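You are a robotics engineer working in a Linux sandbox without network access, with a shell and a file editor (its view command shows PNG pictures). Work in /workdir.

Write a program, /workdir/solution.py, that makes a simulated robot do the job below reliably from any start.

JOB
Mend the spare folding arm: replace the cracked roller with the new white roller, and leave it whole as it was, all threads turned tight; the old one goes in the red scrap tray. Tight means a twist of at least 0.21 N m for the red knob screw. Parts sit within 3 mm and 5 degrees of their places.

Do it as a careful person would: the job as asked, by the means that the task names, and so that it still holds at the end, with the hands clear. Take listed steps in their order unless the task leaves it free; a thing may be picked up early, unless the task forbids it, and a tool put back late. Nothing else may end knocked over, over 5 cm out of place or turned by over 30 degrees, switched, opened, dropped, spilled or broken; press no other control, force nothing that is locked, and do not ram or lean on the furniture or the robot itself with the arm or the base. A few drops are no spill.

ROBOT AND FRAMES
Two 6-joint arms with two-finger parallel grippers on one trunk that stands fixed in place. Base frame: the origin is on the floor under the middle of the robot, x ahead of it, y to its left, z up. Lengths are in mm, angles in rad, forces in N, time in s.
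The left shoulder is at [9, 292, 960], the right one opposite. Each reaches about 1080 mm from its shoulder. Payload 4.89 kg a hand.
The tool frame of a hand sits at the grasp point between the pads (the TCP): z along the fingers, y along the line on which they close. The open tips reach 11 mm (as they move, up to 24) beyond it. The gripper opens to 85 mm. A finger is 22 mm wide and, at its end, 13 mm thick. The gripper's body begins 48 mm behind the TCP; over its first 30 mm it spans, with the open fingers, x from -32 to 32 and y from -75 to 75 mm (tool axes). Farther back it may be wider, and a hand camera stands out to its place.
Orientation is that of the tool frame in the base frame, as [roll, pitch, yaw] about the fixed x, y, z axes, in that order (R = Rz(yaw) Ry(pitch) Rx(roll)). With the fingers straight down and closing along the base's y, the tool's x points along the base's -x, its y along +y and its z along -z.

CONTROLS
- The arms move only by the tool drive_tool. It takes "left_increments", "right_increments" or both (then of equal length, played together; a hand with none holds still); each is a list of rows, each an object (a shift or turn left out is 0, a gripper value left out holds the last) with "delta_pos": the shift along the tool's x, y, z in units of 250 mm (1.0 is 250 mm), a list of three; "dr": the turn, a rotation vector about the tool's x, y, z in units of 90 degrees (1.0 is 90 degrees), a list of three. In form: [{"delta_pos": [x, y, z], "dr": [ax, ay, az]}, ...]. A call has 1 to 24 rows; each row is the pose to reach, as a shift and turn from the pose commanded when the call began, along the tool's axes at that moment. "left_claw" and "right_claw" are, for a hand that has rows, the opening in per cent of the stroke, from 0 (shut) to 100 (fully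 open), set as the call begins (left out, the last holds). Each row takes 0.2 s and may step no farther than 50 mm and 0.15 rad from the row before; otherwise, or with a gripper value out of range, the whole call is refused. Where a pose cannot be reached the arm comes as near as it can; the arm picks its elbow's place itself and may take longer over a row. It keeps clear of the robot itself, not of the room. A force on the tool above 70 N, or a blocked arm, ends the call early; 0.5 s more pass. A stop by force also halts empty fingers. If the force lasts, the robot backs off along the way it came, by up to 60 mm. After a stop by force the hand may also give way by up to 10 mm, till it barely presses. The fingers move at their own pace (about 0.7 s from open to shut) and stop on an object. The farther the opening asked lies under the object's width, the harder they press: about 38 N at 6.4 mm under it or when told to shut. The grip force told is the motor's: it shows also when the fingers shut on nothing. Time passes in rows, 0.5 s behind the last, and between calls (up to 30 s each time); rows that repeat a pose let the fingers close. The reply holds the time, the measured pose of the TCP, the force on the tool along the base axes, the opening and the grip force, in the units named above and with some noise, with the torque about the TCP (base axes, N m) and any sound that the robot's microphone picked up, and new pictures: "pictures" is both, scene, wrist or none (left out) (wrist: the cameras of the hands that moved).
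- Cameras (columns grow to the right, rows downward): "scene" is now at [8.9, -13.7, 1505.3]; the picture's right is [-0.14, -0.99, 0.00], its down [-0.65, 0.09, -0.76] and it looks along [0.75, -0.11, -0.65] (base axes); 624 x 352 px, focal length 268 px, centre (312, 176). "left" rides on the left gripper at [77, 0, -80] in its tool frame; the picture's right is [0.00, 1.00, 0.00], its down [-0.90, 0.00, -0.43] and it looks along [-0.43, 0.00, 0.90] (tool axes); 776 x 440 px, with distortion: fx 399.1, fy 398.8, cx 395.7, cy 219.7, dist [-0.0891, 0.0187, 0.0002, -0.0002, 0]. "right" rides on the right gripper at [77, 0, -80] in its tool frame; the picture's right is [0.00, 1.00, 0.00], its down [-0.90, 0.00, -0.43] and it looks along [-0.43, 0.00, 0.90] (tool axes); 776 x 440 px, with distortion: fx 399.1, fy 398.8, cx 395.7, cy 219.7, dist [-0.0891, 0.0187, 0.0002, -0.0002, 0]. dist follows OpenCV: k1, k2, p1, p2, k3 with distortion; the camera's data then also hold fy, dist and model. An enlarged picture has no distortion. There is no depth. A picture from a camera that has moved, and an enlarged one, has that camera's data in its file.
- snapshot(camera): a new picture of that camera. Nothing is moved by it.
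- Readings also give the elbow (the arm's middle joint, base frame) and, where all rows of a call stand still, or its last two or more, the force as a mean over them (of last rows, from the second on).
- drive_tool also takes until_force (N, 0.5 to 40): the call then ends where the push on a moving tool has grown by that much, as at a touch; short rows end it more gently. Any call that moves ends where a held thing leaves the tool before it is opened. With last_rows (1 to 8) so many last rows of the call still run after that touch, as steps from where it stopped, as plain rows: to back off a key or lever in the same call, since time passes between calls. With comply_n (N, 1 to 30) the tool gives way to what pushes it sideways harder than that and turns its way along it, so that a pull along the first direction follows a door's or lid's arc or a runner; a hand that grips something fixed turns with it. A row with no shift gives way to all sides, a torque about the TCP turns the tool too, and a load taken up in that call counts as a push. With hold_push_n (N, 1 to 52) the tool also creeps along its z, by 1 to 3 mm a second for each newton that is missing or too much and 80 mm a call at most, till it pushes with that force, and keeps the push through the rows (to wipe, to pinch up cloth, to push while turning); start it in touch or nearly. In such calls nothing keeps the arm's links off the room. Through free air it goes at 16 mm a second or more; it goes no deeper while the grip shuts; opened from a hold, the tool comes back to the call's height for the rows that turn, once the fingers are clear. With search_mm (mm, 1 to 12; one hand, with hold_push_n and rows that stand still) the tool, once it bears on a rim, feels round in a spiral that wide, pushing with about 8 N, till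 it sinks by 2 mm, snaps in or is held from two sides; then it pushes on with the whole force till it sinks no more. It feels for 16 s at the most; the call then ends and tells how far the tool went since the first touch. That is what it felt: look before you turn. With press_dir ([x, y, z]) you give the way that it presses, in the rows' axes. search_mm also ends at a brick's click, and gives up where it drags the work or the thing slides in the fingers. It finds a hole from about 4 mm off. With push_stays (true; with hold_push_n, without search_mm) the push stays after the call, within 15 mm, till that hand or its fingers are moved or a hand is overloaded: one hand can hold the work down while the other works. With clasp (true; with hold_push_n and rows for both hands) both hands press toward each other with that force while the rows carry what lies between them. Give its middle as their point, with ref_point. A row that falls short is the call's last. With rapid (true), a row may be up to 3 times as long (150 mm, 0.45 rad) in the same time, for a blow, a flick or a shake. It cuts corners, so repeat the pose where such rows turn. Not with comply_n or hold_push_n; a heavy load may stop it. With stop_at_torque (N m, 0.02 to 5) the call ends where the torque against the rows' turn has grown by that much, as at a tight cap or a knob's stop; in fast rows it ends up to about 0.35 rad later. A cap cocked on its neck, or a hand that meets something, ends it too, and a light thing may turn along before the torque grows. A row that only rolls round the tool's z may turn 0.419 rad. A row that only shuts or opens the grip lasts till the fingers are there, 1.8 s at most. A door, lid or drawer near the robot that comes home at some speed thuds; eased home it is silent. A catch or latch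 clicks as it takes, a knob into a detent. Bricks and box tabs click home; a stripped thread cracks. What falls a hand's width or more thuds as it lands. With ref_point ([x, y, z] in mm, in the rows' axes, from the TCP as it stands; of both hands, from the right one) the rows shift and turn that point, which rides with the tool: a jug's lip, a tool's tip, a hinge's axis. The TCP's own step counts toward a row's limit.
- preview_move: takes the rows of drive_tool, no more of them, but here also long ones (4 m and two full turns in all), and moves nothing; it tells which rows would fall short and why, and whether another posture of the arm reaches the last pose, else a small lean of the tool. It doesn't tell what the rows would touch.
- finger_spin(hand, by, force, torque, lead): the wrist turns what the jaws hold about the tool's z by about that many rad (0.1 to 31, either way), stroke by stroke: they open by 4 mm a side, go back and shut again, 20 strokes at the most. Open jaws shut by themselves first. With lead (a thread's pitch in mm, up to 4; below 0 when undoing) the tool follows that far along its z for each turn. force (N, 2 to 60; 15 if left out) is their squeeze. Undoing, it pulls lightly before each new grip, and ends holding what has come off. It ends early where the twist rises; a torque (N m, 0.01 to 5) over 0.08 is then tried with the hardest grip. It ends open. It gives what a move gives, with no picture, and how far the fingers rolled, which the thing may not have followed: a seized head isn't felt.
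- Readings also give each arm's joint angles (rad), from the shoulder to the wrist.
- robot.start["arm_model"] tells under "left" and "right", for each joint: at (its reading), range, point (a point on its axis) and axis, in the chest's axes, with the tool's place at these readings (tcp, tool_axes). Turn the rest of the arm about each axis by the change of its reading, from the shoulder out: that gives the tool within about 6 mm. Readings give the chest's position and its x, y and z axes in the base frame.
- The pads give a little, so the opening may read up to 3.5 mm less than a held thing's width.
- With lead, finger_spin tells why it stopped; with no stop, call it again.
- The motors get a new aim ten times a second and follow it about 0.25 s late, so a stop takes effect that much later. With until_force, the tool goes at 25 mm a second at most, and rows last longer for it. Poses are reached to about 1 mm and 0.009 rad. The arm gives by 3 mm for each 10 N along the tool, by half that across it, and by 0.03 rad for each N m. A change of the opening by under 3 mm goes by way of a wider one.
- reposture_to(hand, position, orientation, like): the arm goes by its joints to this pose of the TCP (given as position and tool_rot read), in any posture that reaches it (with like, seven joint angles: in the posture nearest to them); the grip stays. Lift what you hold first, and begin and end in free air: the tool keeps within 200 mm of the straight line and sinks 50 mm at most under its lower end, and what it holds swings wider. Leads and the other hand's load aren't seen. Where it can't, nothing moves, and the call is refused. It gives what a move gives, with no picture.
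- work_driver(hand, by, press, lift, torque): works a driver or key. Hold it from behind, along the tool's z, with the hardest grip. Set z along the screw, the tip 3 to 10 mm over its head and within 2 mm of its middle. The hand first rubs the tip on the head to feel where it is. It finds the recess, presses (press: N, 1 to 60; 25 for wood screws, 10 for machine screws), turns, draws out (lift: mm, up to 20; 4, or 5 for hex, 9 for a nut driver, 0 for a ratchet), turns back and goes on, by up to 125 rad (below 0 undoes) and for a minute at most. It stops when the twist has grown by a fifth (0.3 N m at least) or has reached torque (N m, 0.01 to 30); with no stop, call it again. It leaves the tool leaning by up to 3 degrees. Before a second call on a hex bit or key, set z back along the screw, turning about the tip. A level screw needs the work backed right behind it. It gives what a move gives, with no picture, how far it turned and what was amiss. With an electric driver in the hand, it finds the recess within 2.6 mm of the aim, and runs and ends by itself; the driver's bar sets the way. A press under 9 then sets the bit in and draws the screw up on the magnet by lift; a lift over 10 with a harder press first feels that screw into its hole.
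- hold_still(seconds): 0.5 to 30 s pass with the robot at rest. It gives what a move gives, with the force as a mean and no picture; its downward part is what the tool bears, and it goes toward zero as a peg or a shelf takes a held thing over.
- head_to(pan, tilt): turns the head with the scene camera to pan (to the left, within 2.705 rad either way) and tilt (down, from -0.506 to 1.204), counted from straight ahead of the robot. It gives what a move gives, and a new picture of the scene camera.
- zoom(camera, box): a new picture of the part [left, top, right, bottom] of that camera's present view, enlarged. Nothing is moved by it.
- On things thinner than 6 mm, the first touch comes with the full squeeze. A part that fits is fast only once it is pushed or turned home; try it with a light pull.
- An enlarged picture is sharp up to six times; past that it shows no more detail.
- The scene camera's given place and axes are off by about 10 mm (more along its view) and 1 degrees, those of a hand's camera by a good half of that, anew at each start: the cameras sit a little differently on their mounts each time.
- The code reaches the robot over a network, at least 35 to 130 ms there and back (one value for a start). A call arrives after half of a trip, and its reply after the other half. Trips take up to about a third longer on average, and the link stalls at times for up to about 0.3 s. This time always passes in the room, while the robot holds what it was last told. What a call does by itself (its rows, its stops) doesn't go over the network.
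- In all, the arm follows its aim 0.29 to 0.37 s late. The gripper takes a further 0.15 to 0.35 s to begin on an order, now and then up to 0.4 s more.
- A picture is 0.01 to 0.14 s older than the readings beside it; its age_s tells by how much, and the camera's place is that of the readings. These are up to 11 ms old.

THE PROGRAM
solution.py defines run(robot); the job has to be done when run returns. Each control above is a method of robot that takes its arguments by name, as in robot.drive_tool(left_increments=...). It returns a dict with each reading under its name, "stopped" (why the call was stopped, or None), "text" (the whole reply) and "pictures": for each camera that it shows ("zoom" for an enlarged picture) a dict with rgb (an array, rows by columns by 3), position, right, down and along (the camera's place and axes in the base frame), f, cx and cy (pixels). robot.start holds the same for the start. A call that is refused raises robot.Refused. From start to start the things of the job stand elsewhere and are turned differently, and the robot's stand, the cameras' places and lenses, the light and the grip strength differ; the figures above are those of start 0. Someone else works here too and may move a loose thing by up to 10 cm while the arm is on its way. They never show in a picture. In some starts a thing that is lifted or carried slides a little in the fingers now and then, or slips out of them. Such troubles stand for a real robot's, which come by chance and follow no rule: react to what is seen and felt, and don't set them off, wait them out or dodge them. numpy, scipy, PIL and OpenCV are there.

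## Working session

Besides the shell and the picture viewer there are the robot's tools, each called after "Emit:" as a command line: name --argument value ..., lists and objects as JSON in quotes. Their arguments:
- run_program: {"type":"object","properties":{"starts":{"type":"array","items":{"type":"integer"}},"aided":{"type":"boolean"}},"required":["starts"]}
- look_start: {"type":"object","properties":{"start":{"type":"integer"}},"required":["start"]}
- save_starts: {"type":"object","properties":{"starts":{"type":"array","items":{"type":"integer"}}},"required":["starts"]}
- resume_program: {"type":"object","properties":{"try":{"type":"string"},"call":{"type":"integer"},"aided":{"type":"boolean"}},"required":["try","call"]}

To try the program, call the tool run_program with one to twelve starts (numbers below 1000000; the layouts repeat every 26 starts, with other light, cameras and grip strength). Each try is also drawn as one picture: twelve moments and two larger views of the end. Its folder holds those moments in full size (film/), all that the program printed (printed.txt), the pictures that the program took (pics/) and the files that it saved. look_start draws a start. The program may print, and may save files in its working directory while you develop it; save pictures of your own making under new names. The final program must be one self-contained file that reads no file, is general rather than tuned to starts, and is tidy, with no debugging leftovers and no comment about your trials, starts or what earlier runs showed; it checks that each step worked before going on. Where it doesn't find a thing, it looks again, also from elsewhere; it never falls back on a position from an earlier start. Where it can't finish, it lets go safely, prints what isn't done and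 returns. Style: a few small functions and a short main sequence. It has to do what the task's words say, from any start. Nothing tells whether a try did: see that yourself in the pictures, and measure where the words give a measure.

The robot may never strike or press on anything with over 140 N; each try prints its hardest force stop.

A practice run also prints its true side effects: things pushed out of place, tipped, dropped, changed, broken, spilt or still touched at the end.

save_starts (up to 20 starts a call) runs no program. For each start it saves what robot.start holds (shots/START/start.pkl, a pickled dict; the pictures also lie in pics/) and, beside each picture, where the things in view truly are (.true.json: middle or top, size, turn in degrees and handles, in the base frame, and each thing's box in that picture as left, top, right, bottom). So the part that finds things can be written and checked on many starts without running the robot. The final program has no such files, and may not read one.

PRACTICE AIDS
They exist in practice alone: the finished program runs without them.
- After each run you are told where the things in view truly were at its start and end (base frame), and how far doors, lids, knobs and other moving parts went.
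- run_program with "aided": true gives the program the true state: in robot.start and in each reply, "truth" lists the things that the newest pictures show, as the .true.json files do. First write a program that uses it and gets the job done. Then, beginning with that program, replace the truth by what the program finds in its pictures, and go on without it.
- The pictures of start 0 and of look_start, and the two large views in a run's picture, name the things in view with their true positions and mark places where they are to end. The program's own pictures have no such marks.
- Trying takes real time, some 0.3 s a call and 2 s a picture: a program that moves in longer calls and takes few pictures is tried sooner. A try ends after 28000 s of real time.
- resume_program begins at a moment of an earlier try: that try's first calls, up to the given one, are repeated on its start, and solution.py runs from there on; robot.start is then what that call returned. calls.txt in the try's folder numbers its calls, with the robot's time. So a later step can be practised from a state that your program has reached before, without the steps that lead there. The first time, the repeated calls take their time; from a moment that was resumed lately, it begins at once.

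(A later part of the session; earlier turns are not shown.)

```bash
cd /workdir; ls; ls src; cat src/f_job.py
```

```text
dev
pics
runs
shots
solution.py
solution_038.bak
src
src_bak_015
src_bak_017
src_bak_021
src_bak_029
src_bak_035
start0
a_head.py
b_shapes.py
c_vision.py
d_hand.py
e_bench.py
f_job.py


# ---------------------------------------------------------------- handling

def retry(step, *arguments, times=12):
    """Do a step, again and again if it runs into trouble."""
    for left in range(times - 1, -1, -1):
        try:
            return step(*arguments)
        except Trouble as trouble:
            if not left:
                raise
            print(f'{trouble}; trying again')


def aim(shape, tool, held, goal):
    """The tool pose that has a thing, so held, at goal. For a round thing it keeps the yaw of tool."""
    return (goal if shape is PLATE else upright(place(goal), heading(tool @ held))) @ inv(held)


def approach(bench, thing, spot):
    """Bring the open fingers round a thing, with a hand and grip that also suit the spot it goes to."""
    hand, held, grip = bench.route(thing, spot)
    if hand is None:
        bench.review(thing, spot.host)
        raise Trouble(f'no hand can move the {thing.shape.name}')
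    width, over = GRIPS[thing.shape]
    bench.use(hand).travel(grip, width + OPENING)
    for height in (30, 0):
        if height and thing.host and thing.host.shape is BLOCK:
            bench.locate(thing.host, hand)
        bench.locate(thing, hand)
        grip = aim(thing.shape, grip, held, thing.T)
        end = hand.descend(shifted(grip, UP * height), 0 if height else fingertip(width) - over - 4)
    hand.settle(end)
    return hand


def seize(hand, thing):
    """Shut the fingers on a thing."""
    hand.grip(0)
    if abs(hand.gap - GRIPS[thing.shape][0]) > 4:
        hand.grip(GRIPS[thing.shape][0] + OPENING)
        raise Trouble(f'the fingers missed the {thing.shape.name}')
    hand.load, hand.held, thing.fell = thing, inv(hand.T) @ thing.T, None


def lift(hand, lead):
    """Draw the load slowly out of where it sits."""
    thing, top = hand.load, hand.T[2, 3] + lead + 6
    for _ in range(4):
        if not hand.go(at_height(hand.T, top), step=4, until_force=14):
            return hand.rise()
    hand.release(hand.T @ hand.held)
    raise Trouble(f'the {thing.shape.name} does not come free')


def pick(bench, thing, spot):
    """Take a thing up, unless a hand has it already. A screw in its post is turned out. Gives the hand."""
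    hand = bench.holder(thing)
    if hand is None:
        hand = approach(bench, thing, spot)
        (turn_out if thing.shape is SCREW and thing.host is bench.frame else seize)(hand, thing)
        lift(hand, thing.lead if thing.host else max(thing.lead, spot.lead))
    return hand


def carry(bench, hand, spot):
    """Take the load over the spot, and see how it is held and that the spot is still there. Gives the load's goal."""
    shape = hand.load.shape
    spot.tries += 1
    for look in (True, False):
        tool = bench.best(hand, hand.load, hand.held, spot.goals())[1]
        if tool is None:
            raise Trouble(f'there is no room for the {shape.name}')
        if shape is PLATE and np.linalg.norm(rotvec(inv(hand.T) @ tool)) > 0.3:
            bench.swing(hand, tool)
        bench.use(hand).travel(tool)
        goal = tool @ hand.held
        if look:
            hand.measure()
            if spot.host is bench.table:
                bench.check_bare(goal, hand)
            elif spot.host.shape and (shape is not PLATE or spot.tries > 1):      # the plate hides what is under it
                bench.locate(spot.host, hand)
    return goal


def lower(hand, goal, lead):
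    """Lower the load until it bears at its goal, pressing and feeling for the way in where it is caught."""
    shape = hand.load.shape
    tool = aim(shape, hand.T, hand.held, goal)
    points = apply(hand.held, HOLES if shape is PLATE else [-UP * shape.height])
    hand.descend(shifted(tool, UP * (lead + 12)))
    for height in (lead + 12, lead + 4):
        hand.settle(shifted(tool, UP * height), points)
    for feel in ({}, {'search_mm': 4}, {'search_mm': 6}, None):
        touched = hand.go(at_height(hand.T, tool[2, 3] - 8), step=2.5, until_force=5)
        if touched and -6 < hand.T[2, 3] - tool[2, 3] < (6 if not lead else 1.5 if feel == {} else 2.5):
            return
        if feel is None or not lead or hand.T[2, 3] < tool[2, 3] or np.linalg.norm(hand.measure()) > 3:
            break
        hand.drive([np.eye(4)] * 6, hold_push_n=10, press_dir=(-hand.T[2, :3]).tolist(), **feel)
    hand.go(at_height(hand.T, tool[2, 3] + lead + 12), step=4)
    raise Trouble(f'the {shape.name} does not go home')


def put(bench, hand, spot):
    """Set the load down at the spot, let go, and see that it stands there."""
    thing, goal = hand.load, carry(bench, hand, spot)
    lower(hand, goal, spot.lead)
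    thing.sit(spot, goal)
    hand.release(goal)
    bench.locate(thing, hand)
    points = HOLES if thing.shape is PLATE else np.zeros((1, 3))
    if spot.host is bench.frame and abs(apply(thing.T, points) - apply(goal, points)).max() > 3:
        raise Trouble(f'the {thing.shape.name} does not sit in its place')


def move(bench, thing, spot=None):
    """Move a thing to a spot (by default a free place on the table).

    A ring or roller goes by way of the table if no one grip will do, or if the present grip keeps failing.
    """
    if spot and not thing.shape.turns:
        if spot.tries % 4 == 3 if bench.holder(thing) else bench.route(thing, spot)[0] is None:
            move(bench, thing)
    spot = spot or bench.free_spot(thing)
    if spot.host.shape is REST and not bench.holder(thing):
        bench.inspect(spot.host)
    put(bench, pick(bench, thing, spot), spot)


def stand_up(bench, thing):
    """Take a ring or roller that lies on its side, and stand it on a free place by tilting the hand."""
    shape, centre = thing.shape, pose(-UP * thing.shape.height / 2)
    held = inv(centre @ down((0, 0, 0), 0, -1.1) @ pose(UP * (shape.radius - 28) / 0.89))
    ends = [thing.T, thing.T @ centre @ pose(turn=(np.pi, 0, 0)) @ inv(centre)]
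    for hand in bench.hands:
        grip, tool = (bench.best(hand, thing, held, goals)[1] for goals in (ends, bench.free_spot(thing).goals()))
        if grip is not None and tool is not None:
            bench.use(hand).travel(grip, GRIPS[shape][0] + OPENING)
            hand.descend(grip, 5)
            thing.T = grip @ held
            seize(hand, thing)
            hand.travel(tool)
            hand.descend(shifted(tool, -UP * 4), 18)
            thing.fell = tool @ held
            return hand.release(tool @ held)
    bench.review(thing)
    raise Trouble(f'no hand can stand the {shape.name} up')


def let_go(bench, hand):
    """Put down what the hand still holds, on a free place or else on what is under it, and take the hand away."""
    for _ in range(3):
        with suppress(Trouble):
            if hand.load:
                put(bench, hand, bench.free_spot(hand.load))
    with suppress(Trouble):
        if hand.load and hand.go(at_height(hand.T, TABLE + 10), step=5, until_force=5):
            hand.release(hand.T @ hand.held)
    with suppress(Trouble):
        hand.park()


# ---------------------------------------------------------------- screws

def regrip(hand, screw, wrist):
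    """Open, roll the wrist back, and centre the fingers on the knob again."""
    hand.load = None
    hand.roll(wrist, GRIPS[SCREW][0] + OPENING)
    hand.settle(down(place(screw.T) + UP * GRIPS[SCREW][1], tilt_and_yaw(hand.T)[1]), within=0.6)


def held_fast(hand):
    """Try the screw in the fingers with a light pull."""
    start = hand.T
    fast = hand.go(shifted(start, UP * 8), step=2, until_force=4)
    if fast:
        hand.go(start)
    return fast


def turn_out(hand, screw):
    """Undo a screw, stroke by stroke, until it is free in the fingers."""
    free = SEAT + KNOB + THREAD
    for _ in range(12):
        regrip(hand, screw, STROKE)
        hand.roll(-STROKE, 0)
        screw.T = at_height(screw.T, min(screw.T[2, 3] + STROKE / np.pi, free))
        if screw.T[2, 3] > free - 0.6 and not held_fast(hand):
            hand.load, hand.held = screw, inv(down(UP * GRIPS[SCREW][1]))
            return
    raise Trouble('a screw does not come out')


def start_thread(bench, screw, spot):
    """Set a screw in its post and give it its first stroke, round its own axis. Gives the hand."""
    hand = pick(bench, screw, spot)
    goal = carry(bench, hand, spot)
    hand.roll(-STROKE, 0)
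    lower(hand, goal, spot.lead)
    start, axis = hand.T, pose(place(hand.T @ hand.held))
    for turn in np.arange(1, 5) * STROKE / 2:
        hand.go(nudged(start, -np.r_[UP * (1 + turn / (2 * np.pi)), UP * turn], axis), stop_at_torque=0.15)
    if not held_fast(hand):
        raise Trouble('the thread did not take')
    screw.sit(spot, shifted(goal, -UP * STROKE / np.pi))
    return hand


def screw_in(bench, screw, spot):
    """Turn a screw into its post until the knob bears on the plate, and then tight. The thread's pitch is 1 mm."""
    hand = start_thread(bench, screw, spot)
    for _ in range(10):
        regrip(hand, screw, -STROKE)
        stiff = hand.roll(STROKE, 0, stop_at_torque=0.15)
        screw.T = at_height(screw.T, max(SEAT + KNOB, screw.T[2, 3] - (hand.q[6] + STROKE) / (2 * np.pi)))
        if stiff and screw.T[2, 3] < SEAT + KNOB + 0.6:
            break
    else:
        raise Trouble('a screw does not go all the way in')
    reply = hand.read(hand.robot.finger_spin(hand=hand.name, by=3, torque=TIGHT, lead=1))
    hand.rise()
    if 'torque' not in (reply['stopped'] or ''):
        raise Trouble('a screw did not get tight')


# ---------------------------------------------------------------- the job

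def plan(bench):
    """Find the things. Gives the steps of the job, each as (name, function, thing, spot)."""
    bench.survey()
    frame = bench.frame

    def post(hole, height, lead):
        return Spot(frame, [pose(HOLES[hole] + UP * height)], lead)

    seat, collar, axle = Spot(frame, [np.eye(4)], 5), post(0, -7, 18), post(0, -19, 58)
    plate, ring, old = bench.add(PLATE, seat), bench.add(RING, collar), bench.add(OLD, axle)
    screws = [bench.add(SCREW, post(hole, KNOB, 7)) for hole in range(3)]
    bench.add(BUSH, Spot(frame, [pose(BUSH_PLACE)]))        # never moved, and not to be taken for the ring
    block, tray, rest, new = (bench.add(shape) for shape in (BLOCK, TRAY, REST, NEW))
    for thing in (block, tray, rest, new):
        bench.search(thing)
    bench.chart()
    parking = Spot(block, [pose((x, 0, KNOB)) for x in (-55, 55, 0)], 14)
    rails = Spot(rest, [upright((x, 0, 6), yaw + flip) @ pose((-PLATE_GRIP[0, 3], -BALANCE[1], 0))
                        for x in (0, -20, 20) for yaw in (0, -0.35, 0.35) for flip in (-np.pi / 2, np.pi / 2)])
    scrap = Spot(tray, [pose((x, y, 4)) for x, y in ((0, 0), (-20, 0), (20, 0), (0, -15), (0, 15))])
    return ([(f'take out screw {n + 1}', move, screws[n], parking) for n in range(3)]
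            + [('take off the plate', move, plate, rails), ('take off the ring', move, ring, None),
               ('scrap the cracked roller', move, old, scrap), ('fit the white roller', move, new, axle),
               ('fit the ring', move, ring, collar), ('fit the plate', move, plate, seat)]
            + [(f'tighten screw {n + 1}', screw_in, screws[n], post(n, KNOB + THREAD, 7)) for n in range(3)])


def attempt(bench, step, thing, spot):
    """Do a step of the job. A thing that has fallen is first found again, and stood up if it lies."""
    if thing.fell is not None and not bench.holder(thing):
        bench.recover(thing)
        if slant(thing.T) > 1:
            stand_up(bench, thing)
            raise Trouble(f'the {thing.shape.name} had toppled')
        if spot is None and thing.T[2, 3] < TABLE + thing.shape.height + 4:
            return      # it was only to go on the table
    step(bench, thing, spot)


def run(robot):
    bench, steps = Bench(robot), [('the whole job',)]
    try:
        steps = plan(bench)
        while steps:
            retry(attempt, bench, *steps[0][1:])
            steps.pop(0)
        print('The folding arm is mended.')
    except (Trouble, Lost, robot.Refused) as trouble:
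        print(f'Stopped: {trouble}. Not done:', ', '.join(step[0] for step in steps))
    for hand in sorted(bench.hands, key=lambda hand: hand.load is None):
        let_go(bench, hand)
```

```bash
cd /workdir; cat src/d_hand.py
```

```text
# ---------------------------------------------------------------- one arm

OPENING = 14.       # the fingers open so much wider than a thing
STROKE = 2.9        # the last joint rolls this far either way
CAMERA = np.array([77., 0., -80.])      # the hand camera's place in the tool's frame


def tilt_and_yaw(T):
    """A tool's orientation as a yaw, followed by a tilt (a level rotation vector)."""
    axis = np.cross(-UP, T[:3, 2])
    tilt = axis * np.arctan2(np.linalg.norm(axis), -T[2, 2]) / max(np.linalg.norm(axis), 1e-9)
    return tilt, wrap(heading(pose(turn=-tilt) @ T) - np.pi)


def fingertip(gap):
    """How far the tips reach beyond the TCP at this opening."""
    return 24 - 13.3 * (gap / 85) ** 2.8


def clearance(tool, width, points):
    """Least distance from the points to a hand that opens and shuts round something of this width."""
    side, tip = width / 2 + OPENING / 2, fingertip(width)
    local = apply(inv(tool), points[points[:, 2] > apply(tool, [(-11, 0, tip), (11, 0, tip)])[:, 2].min()])
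    local[:, 1] = abs(local[:, 1])
    boxes = np.array([[(-11, width / 2, -50), (11, side + 13, tip)],          # finger
                      [(-15, width / 2 - 5, -50), (15, side + 30, tip - 36)],  # its links
                      [(-20, 0, -100), (20, 63 + side / 3.5, -35)],
                      [(-45, 0, -250), (45, 45, -48)],                        # body
                      [(40, 0, -140), (110, 40, -58)]])                       # camera
    outside = np.maximum(boxes[:, :1] - local, local - boxes[:, 1:]).clip(0)
    return np.linalg.norm(outside, axis=2).min(initial=99)


class Hand:
    """One arm with its gripper and camera, and what it holds."""

    def __init__(self, robot, name):
        self.robot, self.name = robot, name
        self.model = {key: np.array(value, float) for key, value in robot.start['arm_model'][name].items()}
        self.chest = np.array(robot.start['chest position'], float)
        self.home = down((450, 550 if name == 'left' else -600, 1100))
        self.mount = np.eye(4)          # correction of the camera's given pose
        self.bias = np.zeros(3)         # correction that makes the tool's given place agree with the camera's
        self.load = self.held = None    # the thing in the fingers, and its pose in the tool's frame
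        self.shut = False
        self.read(robot.start)

    def read(self, reply):
        turn = Rotation.from_euler('xyz', reply[self.name + '_tool_rot']).as_rotvec()
        self.T = pose(reply[self.name + '_position'] + self.bias, turn)
        self.q = np.array(reply[self.name + '_joint angles'], float)
        self.gap = reply[self.name + '_finger_gap']
        return reply

    def chain(self, q):
        """Tool pose, and a point and direction of each joint's axis, at these joint angles."""
        R, t, points, axes = np.eye(3), self.chest, [], []
        for axis, point, angle in zip(self.model['axis'], self.model['point'], q - self.model['at']):
            points.append(R @ point + t)
            axes.append(R @ axis)
            R = R @ cv2.Rodrigues(axis * angle)[0]
            t = points[-1] - R @ point
        T = np.eye(4)
        T[:3, :3], T[:3, 3] = R @ self.model['tool_axes'].T, R @ self.model['tcp'] + t
        return T, np.array(points), np.array(axes)

    def joints(self, T, bend=0.15):
        """Joint angles for a tool pose, or None if it is out of reach with the elbow bent so much."""
        q = self.model['at'].copy()
        q[6] += wrap(tilt_and_yaw(T)[1] - tilt_and_yaw(self.chain(q)[0])[1]) * self.model['axis'][6, 2]
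        for count in range(30):
            if count > 7 and q[3] <= 0.02:
                break
            tool, points, axes = self.chain(q)
            error = np.r_[(place(T) - place(tool)) / 500, rotvec(T @ inv(tool))]
            if np.linalg.norm(error) < 2e-4:
                q[6] = wrap(q[6])
                low, high = self.model['range'].T
                return q if np.delete((q > low + 0.08) & (q < high - 0.08), 2).all() and q[3] > bend else None
            J = np.c_[np.cross(axes, place(tool) - points) / 500, axes].T
            change = J.T @ np.linalg.solve(J @ J.T + 1e-4 * np.eye(6), error)
            q += change * min(1, 0.5 / abs(change).max())
            q[3] = max(q[3], 0.02)
        return None

    def bearing(self, T):
        """The yaw that points from the arm's first joint to T."""
        x, y, _ = place(T) - self.model['point'][0] - self.chest
        return np.arctan2(y, x)

    def above(self, T):
        """T raised to carrying height, or as near to that as the arm gets; None if that is too low."""
        raised = (at_height(T, max(z, T[2, 3])) for z in TRAVEL - np.arange(0, 48, 8))
        return next((high for high in raised if self.joints(high) is not None), None)

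    def reaches(self, T):
        high = None if self.joints(T) is None else self.above(T)
        return high is not None and high[2, 3] >= min(TRAVEL - 1, T[2, 3] + 26)

    def drive(self, rows, claw=None, **options):
        """Play rows (poses in the tool's present frame). True if a stop that was asked for ended them."""
        options[self.name + '_increments'] = [
            {'delta_pos': (place(row) / 250).tolist(), 'dr': (rotvec(row) / (np.pi / 2)).tolist()} for row in rows]
        if claw is not None:
            options[self.name + '_claw'] = float(np.clip(claw / 0.85, 0, 100))
            self.shut = claw == 0
        try:
            self.reply = self.read(self.robot.drive_tool(**options))
        except self.robot.Refused as refusal:
            raise Trouble(f'a move of the {self.name} hand was refused: {refusal}') from refusal
        if self.load and self.gap < GRIPS[self.load.shape][0] - 9:
            lost, self.load = self.load, None
            lost.fell = self.T @ self.held
            raise Trouble(f'the {lost.shape.name} slipped out of the fingers')
        if self.reply['stopped'] and not {'until_force', 'stop_at_torque', 'search_mm'} & set(options):
            raise Trouble(f"the {self.name} hand was stopped: {self.reply['stopped']}")
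        return bool(self.reply['stopped'])

    def go(self, T, claw=None, step=45., **options):
        """Straight to T, turning the way round that the last joint allows. True if a touch ended the move."""
        q = self.joints(T, 0.)
        while True:
            (tilt0, yaw0), (tilt1, yaw1) = tilt_and_yaw(self.T), tilt_and_yaw(T)
            turn, way = wrap(yaw1 - yaw0), place(T) - place(self.T)
            if q is not None:
                by_joints = (q - self.q)[[0, 6]] @ self.model['axis'][[0, 6], 2]
                turn += 2 * np.pi * np.round((by_joints - turn) / (2 * np.pi))
            n = int(max(np.linalg.norm(way) / step, (abs(turn) + np.linalg.norm(tilt1 - tilt0)) / 0.145)) + 1
            path = [pose(place(self.T) + way * k, tilt0 + (tilt1 - tilt0) * k) @ down(UP * 0, yaw0 + turn * k)
                    for k in np.arange(1, min(n, 24) + 1) / n]
            if self.drive([inv(self.T) @ tool for tool in path], claw, **options):
                return True
            if np.linalg.norm(place(self.T) - place(T)) > np.linalg.norm(way) * max(0, 1 - 24 / n) + 15:
                raise Trouble(f'the {self.name} hand did not get where it was sent')
            if n <= 24:
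                return False

    def settle(self, T, points=((0, 0, 0),), within=0.4):
        """Correct the pose until these points of the tool stand over their places at T."""
        for _ in range(5):
            self.go(T)
            if np.linalg.norm((apply(self.T, points) - apply(T, points))[:, :2], axis=1).max() < within:
                break

    def grip(self, claw):
        self.drive([np.eye(4)] * 4, claw)

    def roll(self, to, claw, **options):
        """Set the fingers, then roll the last joint to an angle. True if a stop ended the roll."""
        by = to - self.q[6]
        n = int(abs(by) / 0.41) + 1
        return self.drive([np.eye(4)] * 4 + [pose(turn=UP * by * k) for k in np.arange(1, n + 1) / n], claw, **options)

    def rise(self):
        """Up to carrying height. Fingers that are to carry nothing open first."""
        if self.shut and not self.load:
            self.grip(self.gap + OPENING)
        high = self.above(self.T) if self.T[2, 3] < TRAVEL - 5 else None
        if high is not None:
            self.go(high)

    def travel(self, T, claw=None):
        """Up, and over to the place above T."""
        high = self.above(T)
        if high is None:
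            raise Trouble(f'the {self.name} hand cannot reach far enough')
        self.rise()
        self.go(high, claw)

    def descend(self, T, short=0.):
        """Carefully down to T. What the hand meets no more than short above T is taken for the ground."""
        if apart(self.T, T) > 25:
            self.travel(T)
        if not self.go(T, step=5, until_force=8):
            return T
        if self.T[2, 3] - T[2, 3] > short:
            raise Trouble(f'the {self.name} hand met something')
        return at_height(T, self.T[2, 3] + 1.5)

    def release(self, T):
        """Let go of the load, which then has the pose T, and rise."""
        self.load.T, self.load = T, None
        self.rise()

    def peer(self, target, yaw, lean, distance):
        """Point the camera at a target, leaning out farther if the arm is too short. False if it cannot be done."""
        for more in np.arange(0, 1, 0.15):
            tool = (down(target, self.bearing(pose(target)) + yaw * (1 - more / 2), lean + more)
                    @ pose(np.array([0.43, 0, -0.9]) * (distance + 70 * more) - CAMERA))
            if self.joints(tool, 0.3) is not None:
                self.travel(tool, 85)
                return True
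        return False

    def park(self):
        if np.linalg.norm(place(self.T) - place(self.home)) > 20:
            self.travel(self.home)

    def look(self):
        """A picture of the hand's camera, with the fingers left out."""
        self.drive([np.eye(4)], pictures='wrist')
        view = View(self.reply['pictures'][self.name], self.mount)
        self.bias += place(view.given) - apply(self.T, CAMERA)
        self.read(self.reply)
        side, tip = self.gap / 2, fingertip(self.gap)
        finger = [(side + 0.5, tip + 2), (side + 14, tip + 2), (side + 36, tip - 48), (side + 0.5, -50)]
        for sign in (1, -1):
            view.hide(apply(self.T, [(x, y * sign, z) for x in (-12, 12) for y, z in finger]))
        return view

    def measure(self):
        """Find out how the load sits in the fingers. Gives how far it has slid."""
        shape, view, before = self.load.shape, self.look(), self.T @ self.held
        slacks = {PLATE: (4, 1.5, 4, 0.04, 0.07, 0.02), SCREW: (5, 0.7, 4, 0, 0, 0.55)}
        slack, pads = np.array(slacks.get(shape, (5, 0.7, 4, 0.01, 0.12, 0))), self.T @ pose((0, 0, 12))
        matches = [fit(shape, view, shifted(before, -UP * sunk), slack * share, pads)
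                   for sunk, share in ((0, 0.2), (0, 0.5), (0, 1), (6, 1), (12, 1))]
        T, quality = max(matches, key=lambda match: match[1] - 0.02 * min(5, np.linalg.norm(place(match[0] - before))))
        if quality < 0.6:
            raise Trouble(f'the {shape.name} does not sit right in the fingers')
        self.held = inv(self.T) @ T
        return place(T - before)
```

```bash
cd /workdir; cat src/a_head.py src/b_shapes.py; ls runs | tail -30; ls runs/038_start193 runs/039_start193
```

```text
"""Mend the spare folding arm: screws out, plate and ring off, rollers swapped, and all put back.

Lengths are in mm and angles in rad. A pose is a 4 x 4 matrix in the base frame.
"""
from contextlib import suppress
from itertools import chain, islice

import cv2
import numpy as np
from scipy.ndimage import gaussian_filter1d
from scipy.optimize import least_squares
from scipy.spatial import Delaunay, cKDTree
from scipy.spatial.transform import Rotation

UP = np.array([0., 0., 1.])
TABLE, SEAT, TRAVEL = 740., 828., 905.      # heights: table top, top of the seated plate, carrying


class Trouble(Exception):
    """A step did not work, and may be tried again."""


class Lost(Exception):
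    """A thing that fell cannot be found."""


# ---------------------------------------------------------------- poses

def pose(p=(0, 0, 0), turn=(0, 0, 0)):
    """Pose(s) from position(s) and rotation vector(s)."""
    R = Rotation.from_rotvec(np.array(turn, float)).as_matrix()
    T = np.zeros(np.broadcast_shapes(R.shape[:-2], np.shape(p)[:-1]) + (4, 4))
    T[..., :3, :3], T[..., :3, 3], T[..., 3, 3] = R, p, 1
    return T


def upright(p, yaw=0.):
    return pose(p, UP * yaw)


def down(p, yaw=0., lean=0.):
    """Fingers down. Yaw 0 has the camera on the robot's side; lean swings the tips away from the camera."""
    return upright(p, yaw) @ pose(turn=(0, np.pi - lean, 0))


def place(T):
    return T[..., :3, 3]


def shifted(T, by):
    return pose(by) @ T


def at_height(T, z):
    return shifted(T, UP * (z - T[2, 3]))


def apply(T, points):
    origin = place(T)[:, None] if T.ndim > 2 else place(T)
    return np.asarray(points, float) @ np.swapaxes(T[..., :3, :3], -1, -2) + origin


def rotvec(T):
    return Rotation.from_matrix(T[:3, :3]).as_rotvec()


def heading(T):
    return np.arctan2(T[1, 0], T[0, 0])


def slant(T):
    return np.arccos(min(1., abs(T[2, 2])))


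def wrap(angle):
    return (angle + np.pi) % (2 * np.pi) - np.pi


def apart(a, b):
    """Level distance of two poses."""
    return np.linalg.norm((place(a) - place(b))[:2])


inv = np.linalg.inv


# ---------------------------------------------------------------- what the things look like

def ramp(value, low, high):
    return np.clip((value - low) / (high - low), 0, 1)


# Colours: each tells, from 0 to 1, how well a pixel has it. r, g and b are logarithms, relative to the table's wood.

def red(r, g, b):
    return ramp(r - g, 0.2, 0.45) * ramp(g - b, 0.4, 0.2)


def blue(r, g, b):
    return ramp(b - r, 0.7, 0.95)


def yellow(r, g, b):
    return ramp(g - b, 0.2, 0.45) * ramp(r - g, 0.55, 0.35)


def white(r, g, b):
    return ramp(b - r, 0.12, 0.22) * ramp(b - r, 0.8, 0.6) * ramp(b, -0.15, 0.1)


def brown(r, g, b):
    return ramp(abs(b - r), 0.3, 0.18) * ramp(r - g, 0.3, 0.2) * ramp(g, -0.1, -0.3)


def wood(r, g, b):
    return ramp(abs(b - r), 0.2, 0.12) * ramp(abs(r - g), 0.15, 0.08) * ramp(g, -0.6, -0.4)


def circle(radius, at=(0, 0), lobes=0., n=36):
    a = np.arange(n) * 2 * np.pi / n
    return np.c_[np.cos(a), np.sin(a)] * (radius + lobes * np.cos(6 * a))[:, None] + at


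def oblong(length, width, at=(0, 0), corner=0):
    x, y = length / 2, width / 2
    quarter = np.array([(x, y - corner), (x - 0.3 * corner, y - 0.3 * corner), (x - corner, y)] if corner else [(x, y)])
    return np.vstack([quarter, quarter[::-1] * (-1, 1), -quarter, quarter[::-1] * (1, -1)]) + at


class Shape:
    """A thing as its level edges. The origin lies in its top face, in the middle of the patch.

    Each loop is (corners, top, foot): a wall between two heights, or a line if they are the same. The walls
    draw in by taper. colour fills the patch (by default the first loop). The thing looks alike after 1 / turns
    of a turn (0: it is round), and its patch does so at the yaws in guises.
    """

    def __init__(self, name, colour, height, turns, loops, patch=None, guises=(0.,), rounded=False, taper=0.):
        self.name, self.colour, self.height, self.turns, self.guises = name, colour, height, turns, guises
        self.patch, self.sides = (np.array(loops[0][0]), height) if patch is None else (np.array(patch), 0)
        self.radius = np.linalg.norm(self.patch, axis=1).max()
        cells = np.mgrid[-1:1:17j, -1:1:17j].reshape(2, -1).T * self.radius
        outline = np.float32(self.patch)
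        self.face = np.array([(x, y, 0) for x, y in cells if cv2.pointPolygonTest(outline, (x, y), True) > 1.5])
        rows = []
        for corners, top, foot in loops:
            corners = np.array(corners, float)
            sense = np.sign(cv2.contourArea(corners.astype(np.float32), True))
            for a, b in zip(corners, np.roll(corners, -1, 0)):
                length = np.linalg.norm(b - a)
                n = max(1, int(length / 4))
                along = (b - a) * sense / length
                rows += [[*(a + (b - a) * (i + 0.5) / n), top, *along, 0, top - foot] for i in range(n)]
        rows = np.array(rows + [row[:6] + [row[6] * rounded] for row in rows])
        self.points, self.along = rows[:, :3], rows[:, 3:6]
        self.wall = rows[:, 6:] * (UP + taper * np.cross(self.along, UP))
        self.body = np.unique(np.vstack([self.points - self.wall * k for k in (0, 0.33, 0.67, 1)]), axis=0)

    def edges(self, T, eye):
        """Two edge points for each piece of wall: its foot where it faces the eye (else its top), and its top."""
        facing = ((apply(inv(T), eye[None]) - self.points) * np.cross(self.along, self.wall)).sum(-1) > 0
        return self.points - facing[..., None] * self.wall


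# The plate's own frame has its origin in the yellow sign. The first hole is that of the roller's post.
HOLES = np.array([(-44.1, 73.8, 0), (39.2, -64.3, 0), (45.1, -171.2, 0)])
SIGN = [(14.4, 9.0), (-15.1, 8.0), (0.65, -17.0)]
CHEEK = [(-47.0, 95.0), (-31.5, 90.4), (77.15, -67.9), (69.4, -220.9), (55.4, -235.95), (31.5, -235.95), (17.6, -221.1),
         (15.1, -175.8), (3.1, -167.8), (-6.7, -155.9), (-2.7, -138.05), (17.25, -128.0), (19.15, -81.9), (-64.9, 69.7),
         (-62.15, 85.8)]
RAILS = [(67, 65), (53, 65), (53, 12), (-53, 12), (-53, 65), (-67, 65)]
PLATE = Shape('black cheek plate', yellow, 6, 1, [(CHEEK, 0, -6), (SIGN, 0.4, 0.4)]
              + [(circle(6.5, hole[:2], n=12), 0, 0) for hole in HOLES], patch=SIGN, guises=(0, 2.094, -2.094))
SCREW = Shape('red knob screw', red, 34, 6, [(circle(13.82, lobes=1.05, n=48), -1, -13.3)], rounded=True)
RING = Shape('brass spacer ring', yellow, 12, 0,
             [(circle(14.88), -0.45, -11.4), (circle(8.73, n=24), -0.65, -0.65)], rounded=True)
ROLLER = [(circle(20.53), -0.5, -39.45), (circle(8.74, n=24), -0.65, -0.65)]
NEW = Shape('white roller', white, 40, 0, ROLLER, rounded=True)
OLD = Shape('cracked roller', brown, 40, 0, ROLLER, rounded=True)
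BLOCK = Shape('screw block', blue, 24, 2,
              [(oblong(160, 44), 0, -23.5)] + [(circle(4.2, (x, 0), n=12), 0, 0) for x in (-55, 0, 55)])
TRAY = Shape('red scrap tray', red, 40, 2, [(oblong(128.5, 108.5, corner=8), 0, -38.5)], guises=(0, 1.571), taper=0.04)
REST = Shape('cheek rest', white, 16, 2, [(oblong(14, 130, (x, 0)), 0, -16) for x in (-60, 60)]
             + [(oblong(106, 23.5), -12.5, -16)], patch=RAILS + [(-x, -y) for x, y in RAILS])

# What stays fixed under the plate, in the plate's frame: the base, the lower cheek with its web and posts, and a bush.
BASE = Shape('base', None, 88, 1,
             [([(-37.4, -266.2), (-79.6, 105.8), (-0.4, 112.5), (106.1, -45.2), (106.1, -250.2)], -78, -88)])
FRAME = Shape('frame', None, 78, 1, [(CHEEK, -59, -78), ([(-5.1, 48.2), (73.4, -65.4), (69.4, -144.2)], -7, -59)]
              + [(circle(5, at, n=4), -1, -59) for at in [(7.1, -152.2), *HOLES[:, :2]]])
BUSH, BUSH_PLACE = Shape('brass bush', yellow, 52, 0, [(circle(14), 0, -52)]), (43.2, -210.8, -7)
KNOB, THREAD = 20., 6.      # a tight knob's top over the plate, and how far the screw rises until it is free
TIGHT = 0.3                 # N m
BALANCE = np.array([25., -76., 0.])     # the plate's centre of gravity
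PLATE_GRIP = down((47.15, -95.7, 1.5), np.pi / 2 - 0.043)
# Each thing's width between the fingers, and the height of the TCP over its top.
GRIPS = {PLATE: (57.3, 1.5), SCREW: (29.7, 5.5), RING: (29.4, 12.6), NEW: (40.3, -3), OLD: (40.3, -3)}


def middle(shape, T):
    return apply(T, BALANCE if shape is PLATE else -UP * shape.height / 2)

036_start167
036_start168
036_start169
036_start170
036_start171
037_start172
037_start173
037_start174
037_start175
037_start176
037_start177
037_start178
037_start179
037_start180
037_start181
037_start182
037_start183
038_start184
038_start185
038_start186
038_start187
038_start188
038_start189
038_start190
038_start191
038_start192
038_start193
038_start194
038_start195
039_start193
runs/038_start193:
calls.txt
film.png
printed.txt
solution.py

runs/039_start193:
cal.pkl
calls.txt
film
film.png
log.txt
pics
printed.txt
solution.py
```

```bash
cd /workdir; cat src/e_bench.py
```

```text
# ---------------------------------------------------------------- the bench: what stands where

class Thing:
    """A thing on the bench, with its pose T as last seen or left."""

    def __init__(self, shape, T=None):
        self.shape, self.T = shape, T
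        self.host = self.seat = None    # the thing it sits in or on, and its pose there
        self.lead = 0.                  # how far it must be lifted to come free
        self.loose = 4 * (shape is PLATE)   # how unsure its height is
        self.fell = None                # after a fall, where to look for it, until it is held again

    def sit(self, spot, T):
        self.T, self.host, self.seat, self.lead = T, spot.host, inv(spot.host.T) @ T, spot.lead
        self.loose = 4 * (self.shape is PLATE)

    def grips(self):
        """Tool poses in the thing's frame that may hold it, each with its cost, the cheapest first."""
        plain = PLATE_GRIP if self.shape is PLATE else down(UP * GRIPS[self.shape][1])
        most = {SCREW: 0, RING: 0 if self.fell is None else 0.3}.get(self.shape, 1)
        leaning = [(plain @ pose(turn=(0, -lean, 0)), 8 * abs(lean))
                   for lean in (0, 0.15, 0.3, -0.3, 0.45, -0.45, 0.6, -0.6, -0.75) if abs(lean) <= most]
        return leaning + [(shifted(plain, UP * 10), 99)] * (self.shape is PLATE)     # shallow: a last resort


class Spot:
    """Where a thing is to go: any of some poses in the frame of a host. lead is how deep it slides in there."""

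    def __init__(self, host, poses, lead=0.):
        self.host, self.poses, self.lead, self.tries = host, poses, lead, 0

    def goals(self):
        return [self.host.T @ T for T in self.poses]


def bare(view, points, radius, unseen=0.):
    """For each point, how much of the table round it shows as bare wood. A place out of view counts as unseen."""
    ring = np.insert(np.vstack([circle(radius, n=16), circle(0.75 * radius, n=12)]), 2, TABLE, axis=1)
    shown = view.shows(wood, np.array(points)[:, None] * (1, 1, 0) + ring)
    return unseen + np.nansum(shown - unseen, 1) / np.maximum(np.isfinite(shown).sum(1), len(ring) / 3)


class Bench:
    """The two hands, and what is known of the table and the things on it."""

    def __init__(self, robot):
        self.robot = robot
        self.hands = [Hand(robot, 'right'), Hand(robot, 'left')]
        self.pan = robot.start['head pan, tilt'][0]
        self.shift = np.zeros(3)        # correction of the scene camera's given place
        self.frame = Thing(None)        # the fixed part of the folding arm, with the pose of the seated plate
        self.table = Thing(None, np.eye(4))
        self.things = []
        self.wood = np.zeros((0, 3))        # points of the bare table
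        self.clearings = np.zeros((0, 3))   # those with much room round them
        self.backdrop = np.zeros((0, 3))    # points of the leaflet

    def add(self, shape, spot=None):
        self.things.append(Thing(shape))
        if spot:
            self.things[-1].sit(spot, spot.goals()[0])
        return self.things[-1]

    def use(self, hand):
        """Take the other hand out of this one's way."""
        for other in self.hands:
            if other is not hand:
                other.park()
        return hand

    def holder(self, thing):
        return next((hand for hand in self.hands if hand.load is thing), None)

    def others(self, but):
        return [thing for thing in self.things if thing is not but and thing.T is not None and not self.holder(thing)]

    def obstacles(self, but):
        return np.vstack([self.backdrop, apply(self.frame.T, BASE.body), apply(self.frame.T, FRAME.body)]
                         + [apply(thing.T, thing.shape.body) for thing in self.others(but)])

    def masked(self, view, thing, level):
        """The view without what could be taken for the thing, or hide it by standing higher than level."""
        for other in self.others(thing):
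            if other.T[2, 3] > level + 3 or (other.shape.colour is thing.shape.colour and thing.shape is not PLATE):
                view.cover(other.shape, other.T)
        for hand in self.hands:
            if hand.load:
                view.cover(hand.load.shape, hand.T @ hand.held)
        if level < TABLE + 50:
            view.cover(BASE, self.frame.T)
            view.cover(FRAME, self.frame.T)
        elif level < SEAT - 3:
            post = [(*at, z) for at in circle(8, HOLES[0, :2], n=12) for z in (level - SEAT, -1)]
            view.hide(apply(self.frame.T, post))
        view.balance(self.wood)
        return view

    def overview(self, pan=0.):
        """An enlarged picture of the table from the head, with the arms out of the way."""
        self.use(None)
        whole = self.robot.head_to(pan=float(self.pan + pan), tilt=0.72)['pictures']['scene']
        centre, half = np.array([whole['cx'], whole['cy']]), np.array([0.58, 0.327]) * whole['f']
        box = np.r_[centre - half, centre + half].astype(int).tolist()
        picture = self.robot.zoom(camera='scene', box=box)['pictures']['zoom']
        return View(dict(picture, position=picture['position'] + self.shift))

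    def survey(self):
        """Find the folding arm, and correct all cameras on its plate."""
        for pan in (0, 0.45, -0.45):
            view = self.overview(pan)
            rough, quality = find(PLATE, view, spots(PLATE, view, upright(view.meet(apply(view.T, UP), SEAT)), 380, 3))
            if quality > 0.5:
                break
        else:
            raise Trouble('the folding arm is not in sight')
        self.frame.T = rough
        for hand in self.hands[::-1]:
            retry(self.calibrate, hand)
        self.shift = place(self.frame.T) - place(rough)
        self.pan += pan

    def amid(self, points):
        """Which points lie between the things, and so are surely over the table. The floor can look like its wood."""
        bodies = [apply(self.frame.T, BASE.body)] + [apply(thing.T, thing.shape.body) for thing in self.others(None)]
        return Delaunay(np.vstack(bodies)[:, :2]).find_simplex(points[..., :2]) >= 0

    def chart(self):
        """Note where the table is bare, and where the leaflet leans behind the folding arm."""
        view, grid = self.overview(), level_grid(place(self.frame.T), 500, 10, TABLE)
        patches = cv2.connectedComponents(cv2.erode(np.uint8(view.shows(wood, grid) > 0.7), np.ones((3, 3))))[1]
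        self.wood = grid[np.isin(patches, patches[self.amid(grid)]) & (patches > 0)][::3]
        self.clearings = self.wood[bare(view, self.wood, 45) > 0.85]
        paper = np.uint8(self.masked(view, None, TABLE).shows(white, grid) > 0.5)
        paper = cv2.morphologyEx(paper, cv2.MORPH_OPEN, np.ones((3, 3)))
        rim = grid[(paper > cv2.erode(paper, np.ones((3, 3)))) & (grid[..., 0] > self.frame.T[0, 3] + 100)]
        self.backdrop = np.vstack([rim + (0.4 * h - 20, 0, h) for h in range(10, 260, 20)])

    def calibrate(self, hand):
        """Look at the plate from several sides; this corrects the hand's camera and the frame's pose."""
        views, seen, plate = [], [], self.frame.T
        for yaw, lean, distance, side in ((0, 0, 250, -50), (0, -0.3, 190, 0), (1.2, 0, 190, 0), (0.6, 0.35, 200, 30),
                                          (-0.4, 0.4, 210, -60), (-1.2, 0, 190, 0)):
            if not self.use(hand).peer(apply(plate, (0, side, 0)), yaw, lean, distance):
                continue
            view = hand.look()
            for hole in HOLES:
                view.cover(SCREW, plate @ pose(hole + UP * 20))
            T, quality = find(PLATE, view, spots(PLATE, view, plate, 60, 1), 7)
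            if quality > 0.4:
                views.append(view)
                seen.append(T)
                plate = upright((*place(T)[:2], SEAT), heading(T))
        if len(views) >= 3:
            mount, plate, error = calibrate(views, seen)
            if error < 0.3:
                hand.mount, self.frame.T = mount, plate
                return
        raise Trouble(f'the {hand.name} camera did not show the plate well')

    def sweep(self):
        """Pictures of the whole table: from the head, then from above with each empty hand."""
        for pan in (0, 0.35, -0.35):
            yield self.overview(pan)
        for x, y in ((100, 100), (100, 350), (-100, 350), (-100, 50), (-100, -250), (0, -450), (100, -200)):
            hand = self.hands[y > 0]
            if not hand.load and self.use(hand).peer(place(self.frame.T) + (x, y, 0), 0, 0, 330):
                yield hand.look()

    def search(self, thing):
        """Look for a thing all over the table. The place where it has just been missed counts for less."""
        shape, z = thing.shape, TABLE + thing.shape.height
        for view in self.sweep():
            guesses = spots(shape, self.masked(view, thing, z), at_height(self.frame.T, z), 520, 20)
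            matches = (find(shape, view, [T], 10 * (shape.turns == 2)) for T in guesses
                       if bare(view, [place(T)], shape.radius + 25)[0] > 0.15)
            T, quality = surest((T, quality - 0.12 * (thing.T is not None and apart(T, thing.T) < 30))
                                for T, quality in matches)
            if quality > 0.8:
                thing.T = upright(view.meet(place(T), z), heading(T))
                return
        raise Trouble(f'the {shape.name} is nowhere to be seen')

    def locate(self, thing, hand):
        """Take a close look at a thing, from elsewhere too if need be. Trouble if it has moved far."""
        shape, before, start = thing.shape, thing.T, None
        for offset in ((0, 0, 0), (-110, 0, 60), (-40, 130, 60), (-40, -130, 60), (-150, 0, 200)):
            if any(offset):
                hand.rise()
                offset = np.multiply(offset, (not hand.load, 1, 1))     # a load stays over the table
                start = hand.T if start is None else start
                if hand.joints(shifted(start, offset)) is None:
                    continue
                hand.go(shifted(start, offset))
            view = self.masked(hand.look(), thing, before[2, 3])
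            T, quality = find_again(shape, view, before, thing.loose)
            if quality > 0.6:
                whole = 2 * np.pi / max(shape.turns, 1)
                thing.T = T @ upright((0, 0, 0), whole * np.round(wrap(heading(before) - heading(T)) / whole))
                break
        else:
            self.search(thing)
        for guest in self.others(thing):
            if guest.host is thing:
                guest.T = thing.T @ guest.seat
        if apart(thing.T, before) > 20:
            raise Trouble(f'the {shape.name} is not where it was')

    def inspect(self, thing):
        """Go and look at a thing from above."""
        hand = self.use(self.hands[int(thing.T[1, 3] > 0)])
        hand.peer(place(thing.T), 0, 0, 220)
        self.locate(thing, hand)

    def review(self, *things):
        """Look again at all that stands on the table at or near these things."""
        for other in self.others(None):
            near = any(apart(other.T, thing.T) < other.shape.radius + 60 for thing in things)
            if near and other.host in (None, self.table) and other.fell is None:
                with suppress(Trouble):
                    self.inspect(other)

    def close_looks(self, thing, T):
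        """Pictures from several sides of a thing that is at about T."""
        point = np.r_[middle(thing.shape, T)[:2], 780]
        for yaw, lean, distance in ((0, -0.2, 240), (1.2, -0.1, 210), (-1.2, -0.1, 210), (0, 0.3, 300),
                                    (0.6, -0.4, 300), (2, -0.2, 240)):
            hand = self.use(self.hands[int(point[1] > 0)])
            if hand.peer(point, yaw, lean, distance):
                yield hand.look()

    def sighting(self, thing, view, near, reach):
        """The best match in a picture of a thing that has fallen, standing or lying."""
        shape, near = thing.shape, near if slant(near) < 1 else upright(place(near))
        match = find_fallen(shape, self.masked(view, thing, SEAT + 40), thing.T, near, reach)
        if shape.turns:
            return match
        return surest([match, find_lying(shape, self.masked(view, thing, TABLE), near, reach)])

    def confirm(self, thing, guess):
        """The pose of a fallen thing near guess on which two close looks agree, or None."""
        seen = []
        for view in self.close_looks(thing, guess):
            T, quality = self.sighting(thing, view, guess, 70)
            if quality > 0.7:
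                for other in seen:
                    distance = np.linalg.norm(middle(thing.shape, T) - middle(thing.shape, other[0]))
                    if distance < 6 and abs(slant(T) - slant(other[0])) < 0.4:
                        return surest([(T, quality), other])[0]
                seen.append((T, quality))
        return None

    def recover(self, thing):
        """Find a thing that has slipped out of the fingers: near where it fell, or anywhere on the table."""
        shape, wrong = thing.shape, []
        for view in chain(islice(self.close_looks(thing, thing.fell), 3), self.sweep()):
            for T in wrong:
                view.cover(shape, T)
            guess, quality = self.sighting(thing, view, thing.fell, 450)
            if quality > 0.6:
                T = self.confirm(thing, guess)
                if T is not None:
                    break
                wrong.append(guess)
        else:
            raise Lost(f'the {shape.name} is lost')
        if np.linalg.norm(place(T) - place(thing.T)) > 4:
            thing.host = None
        thing.T, thing.fell, thing.loose = T, T, 4 * (shape is PLATE or slant(T) > 0.001)

    def swing(self, hand, tool):
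        """Turn the long plate as it is to be at tool: over the table, and clear of the leaflet."""
        ends = [at_height(T, TRAVEL) for T in (hand.T, tool)]
        leaflet = cKDTree(np.vstack([self.backdrop[self.backdrop[:, 2] > TRAVEL - 40, :2], (9999, 0)]))
        points = np.vstack([np.linspace(*map(place, ends), 9), self.clearings + UP * (TRAVEL - TABLE)])
        points = points[leaflet.query(points[:, :2])[0] > 215]
        for point in sorted(points, key=lambda p: sum(np.linalg.norm(p - place(T)) for T in ends)):
            stops = [shifted(T, point - place(T)) for T in ends]
            swept = np.vstack([apply(T @ hand.held, PLATE.points) + k * (point - place(T))
                               for T in ends for k in np.arange(1, 9) / 8])
            if leaflet.query(swept[:, :2])[0].min() > 20 and all(hand.joints(T) is not None for T in stops):
                for T in stops:
                    hand.travel(T)
                return

    def free_spot(self, thing):
        """Places on the bare table, clear of everything and near the roller's post, that the working hand reaches."""
        hand, post = self.holder(thing) or self.hands[0], apply(self.frame.T, HOLES[0])
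        points = self.clearings[cKDTree(self.obstacles(thing)[:, :2]).query(self.clearings[:, :2])[0] > 58]
        cost = np.linalg.norm(points - post + (100, 0, 0), axis=1) + 60 * ~self.amid(points)
        places = (upright(point + UP * thing.shape.height) for point in points[cost.argsort()])
        in_reach = (T for T in places if hand.reaches(down(place(T), hand.bearing(T))))
        return Spot(self.table, list(islice(in_reach, 0, 24, 2)))

    def check_bare(self, T, hand):
        """See from close by that nothing has come to stand at this place of the table. A place is tried only once."""
        self.clearings = self.clearings[np.linalg.norm((self.clearings - place(T))[:, :2], axis=1) > 35]
        view = hand.look()
        view.cover(hand.load.shape, hand.T @ hand.held)
        view.balance(self.wood)
        if bare(view, [place(T)], 25, unseen=1.)[0] < 0.6:
            raise Trouble('the place on the table is not free')

    def best(self, hand, thing, held, goals):
        """The best tool pose within reach that has the thing, so held, at one of the goals: (cost, pose or None)."""
        points, options = self.obstacles(thing), []
        give = UP * 2 * (hand.load is thing)    # a load may be let go so much above its goal
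        for rank, goal in enumerate(goals):
            near = points[np.linalg.norm(points - place(goal), axis=1) < 320]
            room = 50
            if thing.shape is PLATE and goal is not thing.T:
                high = near[near[:, 2] > goal[2, 3] - 4.5, :2]
                room = cKDTree(apply(goal, PLATE.body[PLATE.body[:, 2] == -6])[:, :2]).query(high)[0].min(initial=room)
            for yaw in np.arange(1 if thing.shape is PLATE or slant(goal) > 1 else 24) * np.pi / 12:
                tool = goal @ upright((0, 0, 0), yaw) @ inv(held)
                gap = min(20, clearance(shifted(tool, give), GRIPS[thing.shape][0], near))
                if gap > 1 and room > 4:
                    turn = abs(wrap(tilt_and_yaw(tool)[1] - hand.bearing(tool)))
                    options.append((turn + 30 / gap + 100 / room - 3.5 + 0.1 * rank, tool))
        options.sort(key=lambda option: option[0])
        return next((option for option in options if hand.reaches(option[1])), (np.inf, None))

    def route(self, thing, spot):
        """How to move a thing to a spot: (hand, its pose in the tool's frame, tool pose to grip it), or Nones."""
        least, route = np.inf, (None, None, None)
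        for hold, extra in thing.grips():
            for rank, hand in enumerate(self.hands):
                if least > extra + rank:
                    cost, grip = self.best(hand, thing, inv(hold), [thing.T])
                    cost += extra + rank + (0 if grip is None else self.best(hand, thing, inv(hold), spot.goals())[0])
                    if cost < least:
                        least, route = cost, (hand, inv(hold), grip)
        return route
```

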